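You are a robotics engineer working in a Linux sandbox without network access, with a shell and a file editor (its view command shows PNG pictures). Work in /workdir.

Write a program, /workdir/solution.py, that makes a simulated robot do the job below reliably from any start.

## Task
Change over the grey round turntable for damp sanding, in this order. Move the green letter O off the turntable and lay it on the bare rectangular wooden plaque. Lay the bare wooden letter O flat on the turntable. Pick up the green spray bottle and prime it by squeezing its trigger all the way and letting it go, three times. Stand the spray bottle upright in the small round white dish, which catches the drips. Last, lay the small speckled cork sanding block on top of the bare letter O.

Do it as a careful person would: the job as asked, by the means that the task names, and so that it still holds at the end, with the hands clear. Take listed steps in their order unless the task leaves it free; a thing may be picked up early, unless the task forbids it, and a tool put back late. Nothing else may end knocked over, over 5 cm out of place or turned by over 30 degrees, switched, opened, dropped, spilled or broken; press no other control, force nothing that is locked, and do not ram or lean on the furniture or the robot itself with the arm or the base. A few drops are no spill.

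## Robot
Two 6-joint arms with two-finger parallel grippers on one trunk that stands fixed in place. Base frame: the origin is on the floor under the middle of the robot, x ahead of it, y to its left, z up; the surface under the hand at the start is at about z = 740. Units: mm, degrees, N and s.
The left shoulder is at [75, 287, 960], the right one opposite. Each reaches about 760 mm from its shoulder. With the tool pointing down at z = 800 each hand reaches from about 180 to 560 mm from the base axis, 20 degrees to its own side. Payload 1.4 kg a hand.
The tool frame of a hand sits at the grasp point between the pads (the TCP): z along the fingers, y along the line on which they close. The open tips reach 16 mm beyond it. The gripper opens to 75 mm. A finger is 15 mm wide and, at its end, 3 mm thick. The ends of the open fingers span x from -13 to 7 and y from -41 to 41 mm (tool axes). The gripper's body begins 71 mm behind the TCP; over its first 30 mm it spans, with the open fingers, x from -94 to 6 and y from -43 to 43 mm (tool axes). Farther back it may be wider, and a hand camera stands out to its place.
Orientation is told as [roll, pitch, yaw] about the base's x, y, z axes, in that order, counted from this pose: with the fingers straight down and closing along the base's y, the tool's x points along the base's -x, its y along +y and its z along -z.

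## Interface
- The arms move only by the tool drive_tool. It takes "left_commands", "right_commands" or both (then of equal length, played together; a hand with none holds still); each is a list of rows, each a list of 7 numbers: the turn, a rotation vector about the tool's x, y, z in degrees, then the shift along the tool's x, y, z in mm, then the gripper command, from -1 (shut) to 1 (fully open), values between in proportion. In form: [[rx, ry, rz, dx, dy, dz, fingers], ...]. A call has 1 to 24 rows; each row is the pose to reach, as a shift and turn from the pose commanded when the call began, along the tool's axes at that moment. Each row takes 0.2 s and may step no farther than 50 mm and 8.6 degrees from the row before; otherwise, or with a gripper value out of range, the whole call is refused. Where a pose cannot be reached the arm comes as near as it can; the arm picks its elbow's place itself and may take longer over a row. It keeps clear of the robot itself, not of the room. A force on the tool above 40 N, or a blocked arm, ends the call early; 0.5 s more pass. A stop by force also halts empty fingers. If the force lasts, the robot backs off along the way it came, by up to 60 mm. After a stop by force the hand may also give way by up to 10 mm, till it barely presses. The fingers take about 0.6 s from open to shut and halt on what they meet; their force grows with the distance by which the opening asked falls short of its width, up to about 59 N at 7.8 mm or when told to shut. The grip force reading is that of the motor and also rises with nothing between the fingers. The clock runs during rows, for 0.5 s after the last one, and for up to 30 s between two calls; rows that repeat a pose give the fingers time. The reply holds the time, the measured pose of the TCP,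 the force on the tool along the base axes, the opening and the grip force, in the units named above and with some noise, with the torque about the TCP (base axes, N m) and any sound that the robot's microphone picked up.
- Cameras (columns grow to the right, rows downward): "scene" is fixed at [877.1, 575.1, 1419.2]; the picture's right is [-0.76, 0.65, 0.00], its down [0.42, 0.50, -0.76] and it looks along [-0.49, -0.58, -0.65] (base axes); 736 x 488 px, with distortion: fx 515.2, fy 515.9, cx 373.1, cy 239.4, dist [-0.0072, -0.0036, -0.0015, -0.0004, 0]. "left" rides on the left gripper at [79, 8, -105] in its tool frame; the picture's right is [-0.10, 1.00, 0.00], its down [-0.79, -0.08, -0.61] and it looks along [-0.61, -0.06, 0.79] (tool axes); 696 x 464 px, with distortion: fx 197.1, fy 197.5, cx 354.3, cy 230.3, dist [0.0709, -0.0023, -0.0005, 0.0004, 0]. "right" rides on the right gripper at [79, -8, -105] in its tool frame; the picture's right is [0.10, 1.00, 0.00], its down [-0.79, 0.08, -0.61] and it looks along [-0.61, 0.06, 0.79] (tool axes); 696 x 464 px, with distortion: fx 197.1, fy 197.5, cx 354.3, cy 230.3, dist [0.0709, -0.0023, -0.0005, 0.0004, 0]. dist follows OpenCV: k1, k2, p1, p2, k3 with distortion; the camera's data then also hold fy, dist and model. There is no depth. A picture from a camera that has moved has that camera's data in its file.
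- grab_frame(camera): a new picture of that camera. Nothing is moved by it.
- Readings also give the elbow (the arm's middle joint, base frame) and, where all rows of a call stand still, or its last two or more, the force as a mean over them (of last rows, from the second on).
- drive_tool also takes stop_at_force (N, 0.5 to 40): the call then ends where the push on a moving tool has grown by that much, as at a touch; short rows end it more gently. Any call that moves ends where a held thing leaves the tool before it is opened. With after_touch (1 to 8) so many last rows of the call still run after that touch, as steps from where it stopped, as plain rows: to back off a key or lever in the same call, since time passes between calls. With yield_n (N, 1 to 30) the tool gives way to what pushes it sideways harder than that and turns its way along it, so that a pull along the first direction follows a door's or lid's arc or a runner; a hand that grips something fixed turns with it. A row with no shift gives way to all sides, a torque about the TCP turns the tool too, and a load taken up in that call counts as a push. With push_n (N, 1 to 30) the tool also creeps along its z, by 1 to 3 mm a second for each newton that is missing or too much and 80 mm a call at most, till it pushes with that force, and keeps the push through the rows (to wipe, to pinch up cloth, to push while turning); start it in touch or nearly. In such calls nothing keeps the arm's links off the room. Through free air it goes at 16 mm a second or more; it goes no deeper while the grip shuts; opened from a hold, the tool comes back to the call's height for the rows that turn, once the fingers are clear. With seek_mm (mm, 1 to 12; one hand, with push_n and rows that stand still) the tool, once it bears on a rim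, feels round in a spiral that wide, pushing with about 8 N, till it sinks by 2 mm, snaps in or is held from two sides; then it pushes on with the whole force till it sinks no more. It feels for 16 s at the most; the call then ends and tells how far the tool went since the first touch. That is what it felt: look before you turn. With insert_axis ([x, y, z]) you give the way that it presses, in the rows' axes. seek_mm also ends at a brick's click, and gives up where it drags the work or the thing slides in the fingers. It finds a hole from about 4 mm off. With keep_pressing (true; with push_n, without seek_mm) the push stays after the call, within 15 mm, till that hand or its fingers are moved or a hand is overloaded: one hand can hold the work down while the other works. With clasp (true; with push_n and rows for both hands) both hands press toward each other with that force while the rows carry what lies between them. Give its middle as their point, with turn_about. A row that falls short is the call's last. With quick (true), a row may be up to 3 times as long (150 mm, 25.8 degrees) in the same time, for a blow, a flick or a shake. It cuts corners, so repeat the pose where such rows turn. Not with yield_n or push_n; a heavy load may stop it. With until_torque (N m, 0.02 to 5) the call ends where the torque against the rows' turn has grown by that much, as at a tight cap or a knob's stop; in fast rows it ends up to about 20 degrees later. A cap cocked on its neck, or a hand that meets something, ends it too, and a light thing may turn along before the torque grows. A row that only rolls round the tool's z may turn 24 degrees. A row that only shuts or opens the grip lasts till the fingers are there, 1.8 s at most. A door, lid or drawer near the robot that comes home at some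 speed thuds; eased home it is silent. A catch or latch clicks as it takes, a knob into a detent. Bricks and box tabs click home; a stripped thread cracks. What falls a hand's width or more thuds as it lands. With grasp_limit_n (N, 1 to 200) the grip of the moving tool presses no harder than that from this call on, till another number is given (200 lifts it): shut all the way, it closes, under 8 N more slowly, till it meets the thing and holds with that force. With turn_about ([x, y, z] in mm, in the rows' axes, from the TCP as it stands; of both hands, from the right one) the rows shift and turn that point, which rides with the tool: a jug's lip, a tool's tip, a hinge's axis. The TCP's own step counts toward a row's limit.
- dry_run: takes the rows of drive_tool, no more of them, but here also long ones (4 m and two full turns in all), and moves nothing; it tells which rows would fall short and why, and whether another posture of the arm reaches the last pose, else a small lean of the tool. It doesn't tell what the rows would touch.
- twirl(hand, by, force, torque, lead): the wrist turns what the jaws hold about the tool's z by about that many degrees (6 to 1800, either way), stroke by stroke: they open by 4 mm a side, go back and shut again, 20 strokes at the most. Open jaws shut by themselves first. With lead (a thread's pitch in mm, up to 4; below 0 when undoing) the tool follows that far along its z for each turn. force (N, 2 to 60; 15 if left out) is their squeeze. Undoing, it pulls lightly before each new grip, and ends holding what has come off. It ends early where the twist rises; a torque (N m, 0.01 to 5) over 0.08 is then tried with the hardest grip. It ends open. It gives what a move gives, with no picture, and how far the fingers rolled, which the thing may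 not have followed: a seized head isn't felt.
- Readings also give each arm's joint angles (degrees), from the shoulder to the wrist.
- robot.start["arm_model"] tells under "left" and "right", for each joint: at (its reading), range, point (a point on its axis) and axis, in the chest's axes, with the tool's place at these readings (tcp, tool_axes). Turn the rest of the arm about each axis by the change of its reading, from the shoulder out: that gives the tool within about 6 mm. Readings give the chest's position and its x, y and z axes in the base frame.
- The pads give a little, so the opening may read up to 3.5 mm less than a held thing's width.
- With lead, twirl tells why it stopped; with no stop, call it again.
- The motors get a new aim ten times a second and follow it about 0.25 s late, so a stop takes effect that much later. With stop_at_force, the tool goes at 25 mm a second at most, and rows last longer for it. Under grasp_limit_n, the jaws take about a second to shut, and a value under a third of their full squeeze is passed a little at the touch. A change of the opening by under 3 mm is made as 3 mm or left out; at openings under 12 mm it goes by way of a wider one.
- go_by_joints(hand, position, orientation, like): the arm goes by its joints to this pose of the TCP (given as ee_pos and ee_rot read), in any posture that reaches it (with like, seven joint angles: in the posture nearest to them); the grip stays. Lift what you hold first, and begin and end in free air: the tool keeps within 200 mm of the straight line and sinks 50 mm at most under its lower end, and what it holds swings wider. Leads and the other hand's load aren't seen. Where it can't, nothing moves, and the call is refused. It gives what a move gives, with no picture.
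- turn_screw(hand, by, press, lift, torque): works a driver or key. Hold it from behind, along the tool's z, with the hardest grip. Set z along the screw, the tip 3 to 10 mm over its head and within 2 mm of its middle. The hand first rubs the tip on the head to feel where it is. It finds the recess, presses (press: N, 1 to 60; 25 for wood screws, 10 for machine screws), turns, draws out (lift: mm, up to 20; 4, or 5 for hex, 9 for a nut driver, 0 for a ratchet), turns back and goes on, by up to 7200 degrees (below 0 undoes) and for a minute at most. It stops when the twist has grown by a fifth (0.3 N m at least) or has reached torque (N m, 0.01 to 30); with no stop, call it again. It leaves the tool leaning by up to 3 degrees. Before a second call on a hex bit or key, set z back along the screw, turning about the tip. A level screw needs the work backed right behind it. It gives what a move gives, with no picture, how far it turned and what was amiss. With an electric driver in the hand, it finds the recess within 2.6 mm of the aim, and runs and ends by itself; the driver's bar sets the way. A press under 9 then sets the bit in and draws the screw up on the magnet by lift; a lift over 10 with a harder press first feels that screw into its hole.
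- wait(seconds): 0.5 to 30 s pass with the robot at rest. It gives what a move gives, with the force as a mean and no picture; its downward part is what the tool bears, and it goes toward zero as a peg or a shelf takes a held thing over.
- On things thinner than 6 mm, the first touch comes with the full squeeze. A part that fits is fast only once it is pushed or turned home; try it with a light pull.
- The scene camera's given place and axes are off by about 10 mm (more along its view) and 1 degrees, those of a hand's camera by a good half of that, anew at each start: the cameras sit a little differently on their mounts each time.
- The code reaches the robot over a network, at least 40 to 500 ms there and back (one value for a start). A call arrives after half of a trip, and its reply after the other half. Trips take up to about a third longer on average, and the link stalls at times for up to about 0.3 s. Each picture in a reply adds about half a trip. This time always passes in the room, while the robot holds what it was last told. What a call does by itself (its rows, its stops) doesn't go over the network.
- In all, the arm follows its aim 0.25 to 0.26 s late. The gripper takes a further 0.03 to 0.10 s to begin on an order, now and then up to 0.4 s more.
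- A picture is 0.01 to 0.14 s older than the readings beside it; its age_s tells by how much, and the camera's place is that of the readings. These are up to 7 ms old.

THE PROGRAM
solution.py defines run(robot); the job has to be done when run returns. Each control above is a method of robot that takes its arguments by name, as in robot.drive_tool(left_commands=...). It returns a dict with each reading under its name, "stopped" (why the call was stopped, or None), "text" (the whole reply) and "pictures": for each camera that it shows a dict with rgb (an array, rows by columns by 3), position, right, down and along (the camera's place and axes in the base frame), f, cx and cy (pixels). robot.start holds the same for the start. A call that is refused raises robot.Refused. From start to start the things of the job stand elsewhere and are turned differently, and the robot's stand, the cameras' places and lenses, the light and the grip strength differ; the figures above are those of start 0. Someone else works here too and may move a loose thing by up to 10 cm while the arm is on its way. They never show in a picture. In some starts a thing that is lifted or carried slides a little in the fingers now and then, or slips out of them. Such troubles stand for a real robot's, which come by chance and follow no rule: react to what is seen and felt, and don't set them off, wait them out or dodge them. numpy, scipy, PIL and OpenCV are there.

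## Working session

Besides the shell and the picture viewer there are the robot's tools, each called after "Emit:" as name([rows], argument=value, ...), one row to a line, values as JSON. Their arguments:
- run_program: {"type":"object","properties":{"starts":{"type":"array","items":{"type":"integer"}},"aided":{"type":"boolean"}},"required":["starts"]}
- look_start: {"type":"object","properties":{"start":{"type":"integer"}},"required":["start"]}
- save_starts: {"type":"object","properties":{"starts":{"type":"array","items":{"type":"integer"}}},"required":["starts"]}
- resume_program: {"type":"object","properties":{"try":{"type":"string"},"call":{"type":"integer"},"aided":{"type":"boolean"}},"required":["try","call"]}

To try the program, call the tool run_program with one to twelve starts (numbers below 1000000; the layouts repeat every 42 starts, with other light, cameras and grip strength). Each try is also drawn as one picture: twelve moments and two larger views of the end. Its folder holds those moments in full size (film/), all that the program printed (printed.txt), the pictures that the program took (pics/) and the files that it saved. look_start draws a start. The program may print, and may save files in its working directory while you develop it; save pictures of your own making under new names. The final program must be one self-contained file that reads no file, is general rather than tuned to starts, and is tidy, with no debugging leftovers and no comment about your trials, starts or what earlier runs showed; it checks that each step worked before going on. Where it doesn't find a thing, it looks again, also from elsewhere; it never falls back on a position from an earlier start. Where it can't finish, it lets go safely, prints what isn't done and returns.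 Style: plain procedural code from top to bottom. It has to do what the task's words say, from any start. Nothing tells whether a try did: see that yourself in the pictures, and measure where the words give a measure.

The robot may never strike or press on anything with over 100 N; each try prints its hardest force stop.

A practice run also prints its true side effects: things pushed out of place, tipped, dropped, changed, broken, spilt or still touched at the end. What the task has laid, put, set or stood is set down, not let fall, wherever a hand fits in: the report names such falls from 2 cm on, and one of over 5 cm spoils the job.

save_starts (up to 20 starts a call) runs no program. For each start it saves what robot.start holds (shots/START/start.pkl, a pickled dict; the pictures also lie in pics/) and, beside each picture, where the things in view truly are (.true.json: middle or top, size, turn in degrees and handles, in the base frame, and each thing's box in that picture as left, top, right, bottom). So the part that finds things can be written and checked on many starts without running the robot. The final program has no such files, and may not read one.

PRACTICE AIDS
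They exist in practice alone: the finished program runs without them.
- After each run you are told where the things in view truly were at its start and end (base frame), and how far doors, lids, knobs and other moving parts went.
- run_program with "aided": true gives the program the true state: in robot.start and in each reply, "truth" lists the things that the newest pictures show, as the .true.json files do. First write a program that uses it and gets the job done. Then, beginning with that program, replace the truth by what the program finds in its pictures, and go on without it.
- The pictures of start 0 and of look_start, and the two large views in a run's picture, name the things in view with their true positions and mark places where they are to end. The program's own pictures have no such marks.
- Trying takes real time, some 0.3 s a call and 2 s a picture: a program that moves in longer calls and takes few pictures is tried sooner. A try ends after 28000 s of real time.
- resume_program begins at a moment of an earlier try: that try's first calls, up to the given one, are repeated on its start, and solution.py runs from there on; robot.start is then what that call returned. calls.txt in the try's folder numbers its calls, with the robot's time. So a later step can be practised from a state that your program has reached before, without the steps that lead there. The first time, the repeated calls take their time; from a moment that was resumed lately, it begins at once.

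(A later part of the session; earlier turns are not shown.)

Emit:
run_program(starts=[29,31,24,10,5,7,8,9], aided=true)

```text
start 29: the program ran to its end; ended at 504 s after 284 calls; force stops 0; side effects: none; picture: runs/021_start29/film.png
truly, at the start (base frame, mm): ring letter middle [605.0, -146.0, 813.0], turned 21.0 degrees; bare plaque middle [726.0, -47.0, 749.0], turned -61.0 degrees; bare oh letter middle [280.0, -83.0, 755.0], turned 29.0 degrees; banding wheel top top [601.0, -163.0, 798.0], turned -135.0 degrees; water mister middle [586.0, 71.0, 852.0], turned -37.0 degrees; small spray bottle trigger middle [562.0, 90.0, 920.0], turned to -0.0 degrees (shut 0.0, open 20.0); mixing dish middle [554.0, 258.0, 754.0], turned 109.0 degrees; sanding block middle [422.0, -16.0, 755.0], turned -153.0 degrees; jar lid middle [319.0, -624.0, 819.0], turned 160.0 degrees; stencilled tee letter middle [222.0, -365.0, 755.0], turned -135.0 degrees; mosaic letter middle [135.0, -457.0, 755.0], turned -135.0 degrees; sage paint jar middle [319.0, -624.0, 782.0], turned 160.0 degrees; tub lid middle [81.0, -632.0, 789.0], turned 171.0 degrees; grey paintbrush middle [457.0, -532.0, 746.0], turned -57.0 degrees; filler tub middle [81.0, -632.0, 765.0], turned 171.0 degrees; crumpled glove middle [423.0, -648.0, 746.0]
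truly, at the end (base frame, mm): ring letter middle [715.0, -17.0, 773.0], turned 45.0 degrees; bare plaque middle [727.0, -47.0, 749.0], turned -61.0 degrees; bare oh letter middle [603.0, -162.0, 813.0], turned -81.0 degrees; banding wheel top top [601.0, -163.0, 798.0], turned -137.0 degrees; water mister middle [548.0, 266.0, 862.0], turned -59.0 degrees; small spray bottle trigger middle [531.0, 293.0, 929.0], turned to -0.0 degrees (shut 0.0, open 20.0); mixing dish middle [554.0, 258.0, 754.0], turned 110.0 degrees; sanding block middle [604.0, -160.0, 844.0], turned -168.0 degrees; jar lid middle [319.0, -624.0, 819.0], turned 160.0 degrees; sage paint jar middle [319.0, -624.0, 782.0], turned 160.0 degrees; mosaic letter middle [135.0, -457.0, 755.0], turned -135.0 degrees; stencilled tee letter middle [222.0, -365.0, 755.0], turned -135.0 degrees; tub lid middle [81.0, -632.0, 789.0], turned 171.0 degrees; filler tub middle [81.0, -632.0, 765.0], turned 171.0 degrees; black paintbrush middle [263.0, -789.0, 829.0], turned -174.0 degrees; jar lid middle [114.0, -775.0, 805.0], turned -142.0 degrees
truly, parts that move: small spray bottle trigger turns from 0 (shut) to 20 (open) degrees: -0 at the start, -0 to 20 on the way, -0 at the end; banding wheel head turns from 0 (shut) to 360 (open) degrees: -0 at the start, -2 to 1.7 on the way, -1.9 at the end
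The turntable is changed over.

start 31: the program ran to its end; ended at 582 s after 309 calls; force stops 0; side effects: none; picture: runs/021_start31/film.png
truly, at the start (base frame, mm): ring letter middle [637.0, -98.0, 813.0], turned -29.0 degrees; bare plaque middle [711.0, 35.0, 749.0], turned -28.0 degrees; bare oh letter middle [308.0, -64.0, 755.0], turned -125.0 degrees; banding wheel top top [636.0, -127.0, 798.0], turned -135.0 degrees; water mister middle [524.0, 112.0, 852.0], turned -45.0 degrees; small spray bottle trigger middle [503.0, 134.0, 920.0], turned to -0.0 degrees (shut 0.0, open 20.0); mixing dish middle [568.0, 231.0, 754.0], turned 5.0 degrees; sanding block middle [375.0, 100.0, 755.0], turned -170.0 degrees; jar lid middle [355.0, -589.0, 819.0], turned 160.0 degrees; mosaic letter middle [170.0, -421.0, 755.0], turned -135.0 degrees; stencilled tee letter middle [257.0, -330.0, 755.0], turned -135.0 degrees; sage paint jar middle [355.0, -589.0, 782.0], turned 160.0 degrees; tub lid middle [117.0, -596.0, 789.0], turned 171.0 degrees; filler tub middle [117.0, -596.0, 765.0], turned 171.0 degrees; grey paintbrush middle [492.0, -497.0, 746.0], turned -57.0 degrees; black paintbrush middle [298.0, -753.0, 829.0], turned -174.0 degrees
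truly, at the end (base frame, mm): ring letter middle [712.0, 32.0, 773.0], turned -118.0 degrees; bare plaque middle [713.0, 35.0, 749.0], turned -28.0 degrees; bare oh letter middle [638.0, -126.0, 813.0], turned -60.0 degrees; banding wheel top top [636.0, -127.0, 798.0], turned -130.0 degrees; water mister middle [565.0, 241.0, 862.0], turned -59.0 degrees; small spray bottle trigger middle [548.0, 268.0, 929.0], turned to -0.0 degrees (shut 0.0, open 20.0); mixing dish middle [568.0, 232.0, 754.0], turned 5.0 degrees; sanding block middle [644.0, -131.0, 844.0], turned -155.0 degrees; jar lid middle [355.0, -589.0, 819.0], turned 160.0 degrees; tub lid middle [117.0, -596.0, 789.0], turned 171.0 degrees; sage paint jar middle [355.0, -589.0, 782.0], turned 160.0 degrees; mosaic letter middle [170.0, -421.0, 755.0], turned -135.0 degrees; filler tub middle [117.0, -596.0, 765.0], turned 171.0 degrees; stencilled tee letter middle [257.0, -330.0, 755.0], turned -135.0 degrees; black paintbrush middle [298.0, -753.0, 829.0], turned -174.0 degrees; jar lid middle [149.0, -739.0, 805.0], turned -142.0 degrees
truly, parts that move: small spray bottle trigger turns from 0 (shut) to 20 (open) degrees: -0 at the start, -0 to 20 on the way, -0 at the end; banding wheel head turns from 0 (shut) to 360 (open) degrees: -0 at the start, -1.6 to 5 on the way, 5 at the end
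The turntable is changed over.

start 24: the program ran to its end; ended at 350 s after 174 calls; force stops 0; side effects: none; picture: runs/021_start24/film.png
truly, at the start (base frame, mm): ring letter middle [585.0, -169.0, 813.0], turned 136.0 degrees; bare plaque middle [689.0, 9.0, 749.0], turned -55.0 degrees; bare oh letter middle [356.0, -228.0, 755.0], turned 52.0 degrees; water mister middle [422.0, 77.0, 852.0], turned -25.0 degrees; small spray bottle trigger middle [394.0, 90.0, 920.0], turned to -0.0 degrees (shut 0.0, open 20.0); mixing dish middle [588.0, 222.0, 754.0], turned -106.0 degrees; sanding block middle [489.0, -57.0, 755.0], turned -34.0 degrees; jar lid middle [319.0, -624.0, 819.0], turned 160.0 degrees; stencilled tee letter middle [222.0, -365.0, 755.0], turned -135.0 degrees; mosaic letter middle [135.0, -457.0, 755.0], turned -135.0 degrees; sage paint jar middle [319.0, -624.0, 782.0], turned 160.0 degrees; tub lid middle [81.0, -632.0, 789.0], turned 171.0 degrees; filler tub middle [81.0, -632.0, 765.0], turned 171.0 degrees; grey paintbrush middle [457.0, -532.0, 746.0], turned -57.0 degrees; black paintbrush middle [263.0, -789.0, 829.0], turned -174.0 degrees; crumpled glove middle [423.0, -648.0, 746.0]
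truly, at the end (base frame, mm): ring letter middle [679.0, 17.0, 773.0], turned 105.0 degrees; bare plaque middle [689.0, 9.0, 749.0], turned -55.0 degrees; bare oh letter middle [603.0, -162.0, 813.0], turned 96.0 degrees; banding wheel top top [601.0, -163.0, 798.0], turned -130.0 degrees; water mister middle [575.0, 221.0, 861.0], turned -25.0 degrees; small spray bottle trigger middle [543.0, 230.0, 927.0], turned to -0.0 degrees (shut 0.0, open 20.0); mixing dish middle [589.0, 222.0, 754.0], turned -106.0 degrees; sanding block middle [606.0, -160.0, 844.0], turned 10.0 degrees; jar lid middle [319.0, -624.0, 819.0], turned 160.0 degrees; sage paint jar middle [319.0, -624.0, 782.0], turned 160.0 degrees; mosaic letter middle [135.0, -457.0, 755.0], turned -135.0 degrees; stencilled tee letter middle [222.0, -365.0, 755.0], turned -135.0 degrees; tub lid middle [81.0, -632.0, 789.0], turned 171.0 degrees; filler tub middle [81.0, -632.0, 765.0], turned 171.0 degrees; black paintbrush middle [263.0, -789.0, 829.0], turned -174.0 degrees; grey paintbrush middle [457.0, -532.0, 746.0], turned -57.0 degrees
truly, parts that move: small spray bottle trigger turns from 0 (shut) to 20 (open) degrees: -0 at the start, -0 to 20 on the way, -0 at the end; banding wheel head turns from 0 (shut) to 360 (open) degrees: -0 at the start, -0 to 10.4 on the way, 4.7 at the end
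Trouble: the green O is not where it was
The turntable is changed over.

start 10: the program ran to its end; ended at 502 s after 282 calls; force stops 0; side effects: none; picture: runs/021_start10/film.png
truly, at the start (base frame, mm): ring letter middle [609.0, -135.0, 813.0], turned 57.0 degrees; bare plaque middle [716.0, -33.0, 749.0], turned 149.0 degrees; bare oh letter middle [284.0, -158.0, 755.0], turned 62.0 degrees; banding wheel top top [601.0, -163.0, 798.0], turned -135.0 degrees; water mister middle [474.0, 176.0, 852.0], turned 2.0 degrees; small spray bottle trigger middle [444.0, 175.0, 920.0], turned to -0.0 degrees (shut 0.0, open 20.0); mixing dish middle [631.0, 231.0, 754.0], turned -79.0 degrees; sanding block middle [445.0, 0.0, 755.0], turned 149.0 degrees; jar lid middle [319.0, -624.0, 819.0], turned 160.0 degrees; stencilled tee letter middle [222.0, -365.0, 755.0], turned -135.0 degrees; mosaic letter middle [135.0, -457.0, 755.0], turned -135.0 degrees; sage paint jar middle [319.0, -624.0, 782.0], turned 160.0 degrees; grey paintbrush middle [457.0, -532.0, 746.0], turned -57.0 degrees; crumpled glove middle [423.0, -648.0, 746.0]; black paintbrush middle [262.0, -789.0, 829.0], turned -174.0 degrees; rinse tub middle [245.0, -799.0, 804.0], turned -167.0 degrees
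truly, at the end (base frame, mm): ring letter middle [705.0, -17.0, 773.0], turned 64.0 degrees; bare plaque middle [716.0, -33.0, 749.0], turned 149.0 degrees; bare oh letter middle [609.0, -163.0, 813.0], turned -141.0 degrees; water mister middle [622.0, 232.0, 861.0], turned -63.0 degrees; small spray bottle trigger middle [603.0, 257.0, 929.0], turned to -0.0 degrees (shut 0.0, open 20.0); mixing dish middle [634.0, 229.0, 754.0], turned -79.0 degrees; sanding block middle [609.0, -163.0, 844.0], turned 149.0 degrees; jar lid middle [319.0, -624.0, 819.0], turned 160.0 degrees; sage paint jar middle [319.0, -624.0, 782.0], turned 160.0 degrees; mosaic letter middle [135.0, -457.0, 755.0], turned -135.0 degrees; stencilled tee letter middle [222.0, -365.0, 755.0], turned -135.0 degrees; tub lid middle [81.0, -632.0, 789.0], turned 171.0 degrees; filler tub middle [81.0, -632.0, 765.0], turned 171.0 degrees; black paintbrush middle [262.0, -789.0, 829.0], turned -174.0 degrees; grey paintbrush middle [457.0, -532.0, 746.0], turned -57.0 degrees; jar lid middle [113.0, -775.0, 805.0], turned -142.0 degrees
truly, parts that move: small spray bottle trigger turns from 0 (shut) to 20 (open) degrees: -0 at the start, -0 to 20 on the way, -0 at the end; banding wheel head turns from 0 (shut) to 360 (open) degrees: -0 at the start, -12 to -0 on the way, -10.7 at the end; glue gun trigger turns from 0 (shut) to 22 (open) degrees: -0 at the start, -0 to -0 on the way, -0 at the end
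The turntable is changed over.

start 5: the program ran to its end; ended at 530 s after 266 calls; force stops 0; side effects: none; picture: runs/021_start5/film.png
truly, at the start (base frame, mm): ring letter middle [622.0, -162.0, 813.0], turned 68.0 degrees; bare plaque middle [687.0, -4.0, 749.0], turned 135.0 degrees; bare oh letter middle [346.0, -260.0, 755.0], turned -128.0 degrees; banding wheel top top [601.0, -163.0, 798.0], turned -135.0 degrees; water mister middle [541.0, 209.0, 852.0], turned -122.0 degrees; small spray bottle trigger middle [557.0, 235.0, 920.0], turned to -0.0 degrees (shut 0.0, open 20.0); mixing dish middle [702.0, 243.0, 754.0], turned -41.0 degrees; sanding block middle [346.0, -54.0, 755.0], turned 144.0 degrees; stencilled tee letter middle [222.0, -365.0, 755.0], turned -135.0 degrees; banding wheel head middle [601.0, -163.0, 792.0], turned to 0.0 degrees (shut 0.0, open 360.0); banding wheel middle [601.0, -163.0, 762.0], turned -135.0 degrees; mosaic letter middle [135.0, -457.0, 755.0], turned -135.0 degrees
truly, at the end (base frame, mm): ring letter middle [690.0, 1.0, 773.0], turned 47.0 degrees; bare plaque middle [689.0, -5.0, 749.0], turned 136.0 degrees; bare oh letter middle [604.0, -163.0, 813.0], turned -97.0 degrees; water mister middle [711.0, 241.0, 861.0], turned 174.0 degrees; small spray bottle trigger middle [741.0, 238.0, 929.0], turned to -0.0 degrees (shut 0.0, open 20.0); mixing dish middle [702.0, 242.0, 754.0], turned -41.0 degrees; sanding block middle [603.0, -165.0, 844.0], turned 171.0 degrees; jar lid middle [319.0, -624.0, 819.0], turned 160.0 degrees; sage paint jar middle [319.0, -624.0, 782.0], turned 160.0 degrees; mosaic letter middle [135.0, -457.0, 755.0], turned -135.0 degrees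; stencilled tee letter middle [222.0, -365.0, 755.0], turned -135.0 degrees; tub lid middle [81.0, -632.0, 789.0], turned 171.0 degrees; filler tub middle [81.0, -632.0, 765.0], turned 171.0 degrees; black paintbrush middle [262.0, -789.0, 829.0], turned -174.0 degrees; grey paintbrush middle [457.0, -532.0, 746.0], turned -57.0 degrees; jar lid middle [113.0, -775.0, 805.0], turned -142.0 degrees
truly, parts that move: small spray bottle trigger turns from 0 (shut) to 20 (open) degrees: -0 at the start, -0 to 20 on the way, -0 at the end; banding wheel head turns from 0 (shut) to 360 (open) degrees: 0 at the start, -1.4 to 0.7 on the way, 0.7 at the end; glue gun trigger turns from 0 (shut) to 22 (open) degrees: -0 at the start, -0 to -0 on the way, -0 at the end; glue gun switch slides from 0 (shut) to 16 (open) mm: 0 at the start, 0 to 0 on the way, 0 at the end
Going on from the last command: it found no way there; nothing moved
The turntable is changed over.

start 7: the program ran to its end; ended at 583 s after 271 calls; force stops 0; side effects: none; picture: runs/021_start7/film.png
truly, at the start (base frame, mm): ring letter middle [575.0, -247.0, 813.0], turned 127.0 degrees; bare plaque middle [665.0, -76.0, 749.0], turned 141.0 degrees; bare oh letter middle [389.0, -372.0, 755.0], turned -51.0 degrees; banding wheel top top [601.0, -233.0, 798.0], turned -135.0 degrees; water mister middle [389.0, 81.0, 852.0], turned -132.0 degrees; small spray bottle trigger middle [409.0, 104.0, 920.0], turned to -0.0 degrees (shut 0.0, open 20.0); mixing dish middle [563.0, 130.0, 754.0], turned 158.0 degrees; sanding block middle [446.0, -114.0, 755.0], turned -124.0 degrees; stencilled tee letter middle [222.0, -436.0, 755.0], turned -135.0 degrees; banding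 wheel head middle [601.0, -233.0, 792.0], turned to -0.0 degrees (shut 0.0, open 360.0); banding wheel middle [601.0, -233.0, 762.0], turned -135.0 degrees; mosaic letter middle [135.0, -527.0, 755.0], turned -135.0 degrees
truly, at the end (base frame, mm): ring letter middle [668.0, -62.0, 773.0], turned 85.0 degrees; bare plaque middle [666.0, -76.0, 749.0], turned 141.0 degrees; bare oh letter middle [601.0, -232.0, 813.0], turned -54.0 degrees; banding wheel top top [601.0, -233.0, 798.0], turned -140.0 degrees; water mister middle [574.0, 134.0, 862.0], turned -136.0 degrees; small spray bottle trigger middle [597.0, 154.0, 930.0], turned to -0.0 degrees (shut 0.0, open 20.0); mixing dish middle [565.0, 132.0, 754.0], turned 158.0 degrees; sanding block middle [599.0, -232.0, 844.0], turned -143.0 degrees; stencilled tee letter middle [222.0, -436.0, 755.0], turned -135.0 degrees; jar lid middle [319.0, -695.0, 819.0], turned 160.0 degrees; mosaic letter middle [135.0, -527.0, 755.0], turned -135.0 degrees; sage paint jar middle [319.0, -695.0, 782.0], turned 160.0 degrees; tub lid middle [81.0, -703.0, 789.0], turned 171.0 degrees; filler tub middle [81.0, -703.0, 765.0], turned 171.0 degrees; grey paintbrush middle [457.0, -603.0, 746.0], turned -57.0 degrees; crumpled glove middle [423.0, -719.0, 746.0]
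truly, parts that move: small spray bottle trigger turns from 0 (shut) to 20 (open) degrees: -0 at the start, -0 to 20 on the way, -0 at the end; banding wheel head turns from 0 (shut) to 360 (open) degrees: -0 at the start, -5 to -0 on the way, -5 at the end
Trouble: the trigger was not pulled all the way
Trouble: the trigger was not pulled all the way
The turntable is changed over.

start 8: the program ran to its end; ended at 330 s after 173 calls; force stops 0; side effects: none; picture: runs/021_start8/film.png
truly, at the start (base frame, mm): ring letter middle [666.0, -17.0, 813.0], turned 93.0 degrees; bare plaque middle [627.0, 164.0, 749.0], turned 172.0 degrees; bare oh letter middle [422.0, -186.0, 755.0], turned -10.0 degrees; banding wheel top top [640.0, 10.0, 798.0], turned -90.0 degrees; water mister middle [277.0, 10.0, 852.0], turned 52.0 degrees; small spray bottle trigger middle [258.0, -14.0, 920.0], turned to -0.0 degrees (shut 0.0, open 20.0); mixing dish middle [411.0, 385.0, 754.0], turned -104.0 degrees; sanding block middle [412.0, 95.0, 755.0], turned 21.0 degrees; bare aitch letter middle [590.0, 335.0, 755.0], turned -93.0 degrees; banding wheel head middle [640.0, 10.0, 792.0], turned to 0.0 degrees (shut 0.0, open 360.0)
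truly, at the end (base frame, mm): ring letter middle [633.0, 181.0, 773.0], turned 87.0 degrees; bare plaque middle [628.0, 164.0, 749.0], turned 172.0 degrees; bare oh letter middle [638.0, 14.0, 813.0], turned -42.0 degrees; banding wheel top top [640.0, 10.0, 798.0], turned -95.0 degrees; water mister middle [421.0, 388.0, 861.0], turned -164.0 degrees; small spray bottle trigger middle [452.0, 397.0, 928.0], turned to -0.0 degrees (shut 0.0, open 20.0); mixing dish middle [411.0, 385.0, 754.0], turned -105.0 degrees; sanding block middle [645.0, 17.0, 844.0], turned 31.0 degrees; stencilled serif letter middle [413.0, -693.0, 755.0], turned -90.0 degrees; mosaic letter middle [518.0, -527.0, 755.0], turned -90.0 degrees; stencilled tee letter middle [515.0, -401.0, 755.0], turned -90.0 degrees; bare ell letter middle [590.0, 479.0, 755.0], turned -90.0 degrees
truly, parts that move: small spray bottle trigger turns from 0 (shut) to 20 (open) degrees: -0 at the start, -0 to 20 on the way, -0 at the end; banding wheel head turns from 0 (shut) to 360 (open) degrees: 0 at the start, -4.5 to 0.2 on the way, -4.5 at the end; glue gun trigger turns from 0 (shut) to 22 (open) degrees: -0 at the start, -0 to -0 on the way, -0 at the end
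The turntable is changed over.

start 9: the program ran to its end; ended at 446 s after 216 calls; force stops 0; side effects: none; picture: runs/021_start9/film.png
truly, at the start (base frame, mm): ring letter middle [606.0, -143.0, 813.0], turned 112.0 degrees; bare plaque middle [664.0, -18.0, 749.0], turned -48.0 degrees; bare oh letter middle [429.0, -227.0, 755.0], turned -44.0 degrees; banding wheel top top [601.0, -163.0, 798.0], turned -135.0 degrees; water mister middle [559.0, 150.0, 852.0], turned 121.0 degrees; small spray bottle trigger middle [574.0, 123.0, 920.0], turned to -0.0 degrees (shut 0.0, open 20.0); mixing dish middle [649.0, 318.0, 754.0], turned -9.0 degrees; sanding block middle [331.0, -124.0, 755.0], turned -145.0 degrees; jar lid middle [319.0, -624.0, 819.0], turned 160.0 degrees; stencilled tee letter middle [222.0, -365.0, 755.0], turned -135.0 degrees; mosaic letter middle [135.0, -457.0, 755.0], turned -135.0 degrees; sage paint jar middle [319.0, -624.0, 782.0], turned 160.0 degrees; tub lid middle [81.0, -632.0, 789.0], turned 171.0 degrees; grey paintbrush middle [457.0, -532.0, 746.0], turned -57.0 degrees; filler tub middle [81.0, -632.0, 765.0], turned 171.0 degrees; crumpled glove middle [423.0, -648.0, 746.0]
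truly, at the end (base frame, mm): ring letter middle [660.0, 7.0, 773.0], turned -128.0 degrees; bare plaque middle [665.0, -18.0, 749.0], turned -48.0 degrees; bare oh letter middle [604.0, -163.0, 813.0], turned -45.0 degrees; water mister middle [659.0, 316.0, 862.0], turned 168.0 degrees; small spray bottle trigger middle [690.0, 309.0, 929.0], turned to -0.0 degrees (shut 0.0, open 20.0); mixing dish middle [650.0, 318.0, 754.0], turned -9.0 degrees; sanding block middle [604.0, -164.0, 844.0], turned -135.0 degrees; jar lid middle [319.0, -624.0, 819.0], turned 160.0 degrees; sage paint jar middle [319.0, -624.0, 782.0], turned 160.0 degrees; mosaic letter middle [135.0, -457.0, 755.0], turned -135.0 degrees; stencilled tee letter middle [222.0, -365.0, 755.0], turned -135.0 degrees; tub lid middle [81.0, -632.0, 789.0], turned 171.0 degrees; filler tub middle [81.0, -632.0, 765.0], turned 171.0 degrees; black paintbrush middle [263.0, -789.0, 829.0], turned -174.0 degrees; grey paintbrush middle [457.0, -532.0, 746.0], turned -57.0 degrees; jar lid middle [114.0, -775.0, 805.0], turned -142.0 degrees
truly, parts that move: small spray bottle trigger turns from 0 (shut) to 20 (open) degrees: -0 at the start, -0 to 20 on the way, -0 at the end; banding wheel head turns from 0 (shut) to 360 (open) degrees: -0 at the start, -0.2 to 0.2 on the way, 0.2 at the end
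The turntable is changed over.
```

```bash
cd /workdir; ls; ls dev; wc -l src/*.py; ls -d */ | head -50; cat dev/lg.sh; cat dev/mk.sh
```

```text
dev
pics
runs
shots
solution.py
src
src_v1
start0
tab.py
cam0.py
ed.py
errdata.pkl
explore1.py
explore2.py
explore3.py
explore4.py
fitlog.py
kin0.py
lag.py
lg.sh
load.py
mk.sh
mont.py
mounts.pkl
plan0.py
scenecams.pkl
snap.py
stats.py
t1.py
t10.py
t11.py
t12.py
t13.py
t14.py
t2.py
t3.py
t4.py
t5.py
t6.py
t7.py
t8.py
t9.py
top.py
vis0.py
w
wrap.py
  266 src/a_geometry.py
  128 src/b_belief.py
  405 src/c_vision.py
  286 src/d_plan.py
  380 src/e_motion.py
  308 src/f_job.py
 1773 total
dev/
pics/
runs/
shots/
src/
src_v1/
start0/
#!/bin/sh
# usage: lg.sh run from to [all]
f=$(ls /workdir/runs/$1/log.txt)
awk -v a=${2:-0} -v b=${3:-9999} '$1>=a && $1<=b' $f | { if [ -n "$4" ]; then grep -v '< route'; else grep -v -e '< route' -e '< lift' -e '< glide' -e '< locate' -e '< get_clear' | awk '$3!="drive" || /stopped|sound/'; fi; } | sed -e 's/  */ /g' -e "s/'//g" -e 's/ [0-9]\.[0-9]s$//' -e 's/\[ /[/g' | cut -c1-${W:-170}
#!/bin/sh
cd /workdir; if [ "$1" = final ]; then cat src/[a-f]_*.py > solution.py; else cat src/[a-f]_*.py dev/wrap.py > solution.py; fi; python -c "import solution" && wc -l solution.py
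```

```bash
cd /workdir; cat src/f_job.py
```

```text
# ---------------------------------------------------------------- taking and laying

STROKES = 3
PULLED = 43, 54  # the opening across the collar and a trigger that is pulled all the way


def home_in(world, hand, target, way, tolerance, names, cameras):
    """Brings a tool in line with target(), which each picture makes surer, and a short way before it."""
    for count in range(6):
        glide(world, hand, pose(way) @ target())
        for camera in cameras * (count % 2 == 0):
            look(world, camera, names)
        T, now = target(), tool_pose(world, hand)
        miss = norm(np.cross(T[:3, 3] - now[:3, 3], unit(way)))
        if miss < tolerance * (1 + 0.2 * count) and apart(T, now)[1] < 2 + 0.4 * count:
            return
        if miss > 35:
            break
    raise RuntimeError(f"the {hand} hand did not come in line with the {names[-1]}")


def pick(world, hand, name, grasp):
    """Grips a thing and lifts it. The hand comes from above, or along its fingers to see more of a tall thing."""
    park(world, OTHER[hand])
    planned = thing_pose(world, name)
    way = -1.3 * (planned @ grasp)[:3, 2]
    if name != "bottle" or posture_cost(world, hand, planned @ grasp, 75, obstacles(world, name), HOVER * way) > 12:
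        way = UP
    travel(world, hand, pose(HOVER * way) @ planned @ grasp)
    set_fingers(world, hand, OPENINGS[name])
    if name not in look(world, hand, [name]):
        look(world, "scene", [name])
    if lost(world, name) or np.max(apart(planned, thing_pose(world, name))) > 16:
        raise RuntimeError(f"the {name} is not where it was")
    world["failed grasps"][name].append(grasp)
    home_in(world, hand, lambda: thing_pose(world, name) @ grasp, 35 * way, 3, [name], [hand])
    world["touched"].add(name)
    if feel(world, hand, thing_pose(world, name) @ grasp) > 7:
        raise RuntimeError(f"the fingers did not get down round the {name}")
    set_fingers(world, hand, 0)
    if not -7 < world["width"][hand] - WIDTHS[name] < 12:
        set_fingers(world, hand, OPENINGS[name])
        raise RuntimeError(f"the fingers missed the {name}")
    world["taken at"][hand] = tool_pose(world, hand)
    hold = inv(tool_pose(world, hand)) @ thing_pose(world, name)
    world["belief"] = with_thing(world["belief"], name, hold, GRIPPED, hand)
    lift(world, hand, HOVER - 10)
    world["failed grasps"][name].pop()
    look(world, "scene" if name == "bottle" else hand, [name])


def best_end(world, hand, name, ends, inertia):
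    """Of some poses for a held thing, the one that suits the way it is held, or None.

    Where reach is short it may come down a little aslant, and pivots level between the pads.
    """
    grasp, now = inv(world["belief"]["place"][name]), thing_pose(world, name)
    change = norm(ends[0][:, :2, 3] - now[:2, 3], axis=1) + 2 * apart(ends[0], now)[1]
    slants = np.array([0, -3, 3] if name == "bottle" else [0, -4, 4, -8, 8])
    poses = ends[0] @ twist(np.outer(slants, [0, 0, 0, *grasp[:3, 1]]))[:, None]
    cost = np.concatenate([laying_cost(world, hand, name, grasp[None], (slanted, ends[1])) for slanted in poses])
    cost = cost + inertia * change + np.abs(slants)[:, None]
    return poses.reshape(-1, 4, 4)[cost.argmin()] if np.isfinite(cost.min(initial=np.inf)) else None


def set_down(world, hand, name, ends, target=None):
    """Lays a held thing in one of the poses that ends() gives. Returns False if none is in reach."""
    names = [name, target] if target else [name]
    cameras = ["scene", OTHER[hand]] if target == "dish" else ["scene" if name == "bottle" else hand]

    def base():
        return thing_pose(world, target) if target else np.eye(4)

    for count in range(4):
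        end = best_end(world, hand, name, ends(), 0.03 if count else 0.002)
        if end is None:
            return False
        if count and np.max(apart(raised(end, HOVER), thing_pose(world, name))) < 22:
            break
        park(world, OTHER[hand])
        travel(world, hand, raised(end, HOVER) @ inv(world["belief"]["place"][name]))
        look(world, cameras[0], names)
        locate(world, *names[1:])
    if target == "dish":
        watch_bottle(world, OTHER[hand])
    end = inv(base()) @ end

    def tool_goal():
        return base() @ end @ inv(world["belief"]["place"][name])

    for height, tolerance in {"dish": [(33, 2.5), (11, 1.5)], "plaque": [(45, 2.5)]}.get(target, [(33, 4)]):
        home_in(world, hand, tool_goal, height * UP, tolerance, names, cameras)
    if feel(world, hand, raised(tool_goal(), 3)) < (6 if target == "dish" else 14):
        glide(world, hand, raised(tool_goal(), -13), 3, easing=True)
    if target == "dish":
        look(world, OTHER[hand], names)
    floor = (base() @ end)[2, 3]
    if apply(thing_pose(world, name), LOADS[name])[:, 2].min() > floor + (4 if target == "dish" else 7):
        raise RuntimeError(f"the {name} met something before it was down")
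    if thing_pose(world, name)[2, 3] < floor - 9:
        world["off table"] = np.maximum(world["off table"], 60 - norm(FIELD[..., :2] - (base() @ end)[:2, 3], axis=-1))
        raise RuntimeError(f"the {name} found no rest")
    let_go(world, hand, level(thing_pose(world, name), floor))
    return True


def let_go(world, hand, T=None):
    """Takes the strain out of the arm, so that it does not spring, then opens the fingers and rises."""
    name = held(world, hand)
    count_as_put_down(world, name, T)
    drive(world, hand, [forward(hand, world["angles"][hand])[0]] * 2)
    set_fingers(world, hand, min(75, world["width"][hand] + (40 if name == "bottle" else 20)))
    glide(world, hand, raised(tool_pose(world, hand), HOVER))
    look(world, hand, [name])


def put_aside(world, hand, name, spot=None):
    """Sets a held thing on a free spot: the one given, else the nearest."""
    def ends():
        poses, cost = free_spots(world, name)
        return poses, cost + np.max(apart(poses, thing_pose(world, name) if spot is None else spot), 0) / 10

    if not set_down(world, hand, name, ends):
        raise RuntimeError(f"no free spot for the {name}")


def put_down_all(world, but=None):
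    for hand in SIDE:
        if held(world, hand) not in (None, but):
            put_aside(world, hand, held(world, hand))


def take(world, name, onward_cost):
    """Picks a thing up in a way that suits its next use, after shifting it if need be. Returns the hand."""
    for _ in range(3):
        _, hand, grasp, spot = plan(world, name, onward_cost)
        if hand is None:
            break
        pick(world, hand, name, grasp)
        if spot is None:
            return hand
        put_aside(world, hand, name, spot)
        locate(world, name)
    raise RuntimeError(f"no grasp of the {name} will do")


def stand_bottle_aside(world):
    locate(world, "bottle")
    spots = spots_out_of_the_way(world)
    hand = take(world, "bottle", cheapest_laying(world, "bottle", spots))
    put_aside(world, hand, "bottle", best_end(world, hand, "bottle", spots, 0.002))
    locate(world, "bottle")


def rests_on(world, name, target):
    if world["belief"]["holder"][name]:
        return False
    T = inv(thing_pose(world, target)) @ thing_pose(world, name)
    room = {"plaque": (55, 44), "turntable": (55, 55), "dish": (12, 12), "bare O": (28, 35)}[target]
    lean = 5 + 1.5 * world["layings"][name]
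    return upright(T, lean) and abs(T[2, 3] - TOPS[target]) < 7 and (np.abs(T[:2, 3]) < room).all()


def bring(world, name, target):
    hand = world["belief"]["holder"][name]
    put_down_all(world, name)
    if not hand:
        locate(world, target, name)
        if rests_on(world, name, target):
            return
        if "bottle" not in world["touched"] and bottle_in_the_way(world, name, target):
            stand_bottle_aside(world)
        hand = take(world, name, cheapest_laying(world, name, goals(world, name, target)))
    if not set_down(world, hand, name, lambda: goals(world, name, target, fine=True), target):
        put_aside(world, hand, name)
        raise RuntimeError(f"the {name} has to be held in another way")
    world["layings"][name] += 1
    locate(world, target, name)
    if not rests_on(world, name, target):
        raise RuntimeError(f"the {name} did not stay on the {target}")


# ---------------------------------------------------------------- priming

def squeeze_trigger(world, hand):
    """Pulls the trigger and lets it go. Tells whether it went all the way and came back."""
    widths = []
    for opening in (0, 75):
        world["opening"][hand] = opening
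        drive(world, hand, [world["aim"][hand]] * 6)
        widths.append(world["width"][hand])
    return PULLED[0] < widths[0] < PULLED[1] and widths[1] > 70


def prime(world):
    holder = world["belief"]["holder"]["bottle"]
    if not holder:
        locate(world, "dish", "bottle")
        standing = cheapest_laying(world, "bottle", goals(world, "bottle", "dish"))
        holder = take(world, "bottle", lambda arm, grasps: (priming_options(world, arm, grasps)[0]
                                                            + np.minimum(standing(arm, grasps), REGRASP + 2)))
    hand, grasp = OTHER[holder], inv(world["belief"]["place"]["bottle"])
    cost, place, squeeze = (column[0] for column in priming_options(world, holder, grasp[None]))
    if not np.isfinite(cost):
        put_aside(world, holder, "bottle")
        raise RuntimeError("the bottle has to be held in another way")
    park(world, hand)
    travel(world, holder, place @ grasp)
    look(world, "scene", ["bottle"])

    def tool_goal():
        return thing_pose(world, "bottle") @ squeeze

    set_fingers(world, hand, 75)
    travel(world, hand, tool_goal() @ pose([0, 0, -RUN_IN]))
    look(world, hand, ["bottle"])
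    try:
        home_in(world, hand, tool_goal, -42 * tool_goal()[:3, 2], 2.5, ["bottle"], [hand])
        if feel(world, hand, tool_goal()) > 7:
            raise RuntimeError("the fingers did not get round the trigger")
        while world["strokes"] < STROKES:
            if not squeeze_trigger(world, hand):
                raise RuntimeError("the trigger was not pulled all the way")
            world["strokes"] += 1
    finally:
        set_fingers(world, hand, 75)
        glide(world, hand, tool_pose(world, hand) @ pose([0, 0, -RUN_IN]))
    look(world, hand, ["bottle"])


# ---------------------------------------------------------------- the job

def get_clear(world):
    """After trouble: fingers let go of what they grip by mistake, and a hand that is low among the things comes up."""
    for hand in SIDE:
        if not held(world, hand) and world["width"][hand] > world["opening"][hand] + 5:
            set_fingers(world, hand, min(75, world["width"][hand] + 24))
        if tool_pose(world, hand)[2, 3] < HIGH and path_cost(world, hand, forward(hand, world["angles"][hand][None])[0])[1] < 15:
            lift(world, hand, 45)


def persist(world, tries, step, *arguments):
    """Tries a step until it works, and tells whether it did."""
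    for count in range(tries):
        try:
            if count:
                get_clear(world)
            step(world, *arguments)
            return True
        except (RuntimeError, world["robot"].Refused) as trouble:
            print("Trouble:", trouble)
    return False


def rest(world):
    """Sets down whatever is held, where it came from if nothing else works, and takes both hands clear."""
    persist(world, 2, put_down_all)
    for hand in SIDE:
        if held(world, hand):
            travel(world, hand, raised(world["taken at"][hand], HOVER))
            feel(world, hand, world["taken at"][hand])
            glide(world, hand, raised(tool_pose(world, hand), -13), 3, easing=True)
            let_go(world, hand)
        park(world, hand)


def check_all(world):
    """With the hands out of the way, sees that everything is still in its place, and puts it back if not."""
    rest(world)
    for name, target in PLACES.items():
        bring(world, name, target)


def first_world(robot):
    aims = {hand: read_pose(robot.start, hand) for hand in SIDE}
    pictures = robot.start["pictures"]
    world = {"robot": robot, "belief": first_belief(), "angles": {}, "width": {}, "aim": aims,
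             "opening": dict.fromkeys(SIDE, 75), "parked": set(), "touched": set(), "taken at": {}, "strokes": 0,
             "mount": {hand: inv(aims[hand]) @ picture_pose(pictures[hand]) for hand in SIDE},
             "layings": dict.fromkeys(THINGS, 0), "credit": dict.fromkeys(THINGS, 0),
             "witnesses": {name: set() for name in THINGS},
             "failed grasps": {name: [] for name in THINGS}, "dice": np.random.default_rng(0),
             **dict.fromkeys(("clutter gap", "outside", "off table"), np.zeros(FIELD.shape[:2]))}
    note(world, robot.start)
    world["views"] = [prepare(world, camera, pictures[camera]) for camera in ("scene", *SIDE)]
    world["last angles"] = dict(world["angles"])
    return world


PLACES = {"green O": "plaque", "bare O": "turntable", "bottle": "dish", "block": "bare O"}
STEPS = [("find the things", survey),
         ("lay the green O on the plaque", bring, "green O", "plaque"),
         ("lay the bare O on the turntable", bring, "bare O", "turntable"),
         ("prime the bottle", prime),
         ("stand the bottle in the dish", bring, "bottle", "dish"),
         ("lay the block on the bare O", bring, "block", "bare O"),
         ("check that all of it holds", check_all)]


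def run(robot):
    world = first_world(robot)
    todo = list(STEPS)
    while todo and persist(world, 7, *todo[0][1:]):
        todo.pop(0)
    persist(world, 3, rest)
    print("Not done: " + "; ".join(step[0] for step in todo) if todo else "The turntable is changed over.")
```

```bash
cd /workdir; ls runs | tail -30; grep -n -i "trigger\|prime" runs/021_start7/log.txt | head -30
```

```text
015_start4
016_start4
017_start0
017_start14
017_start19
017_start29
017_start34
017_start4
018_start10
018_start12
018_start13
018_start14
018_start15
018_start16
018_start24
018_start29
018_start31
018_start36
018_start37
018_start41
019_start10
020_start16
021_start10
021_start24
021_start29
021_start31
021_start5
021_start7
021_start8
021_start9
169:128 293.6 < squeeze_trigger ['left'] True 0.0s
172:130 298.5 < squeeze_trigger ['left'] False 0.0s
196:153 353.2 < squeeze_trigger ['left'] False 0.0s
220:176 407.6 < squeeze_trigger ['left'] True 0.0s
223:178 412.5 < squeeze_trigger ['left'] True 0.0s
```

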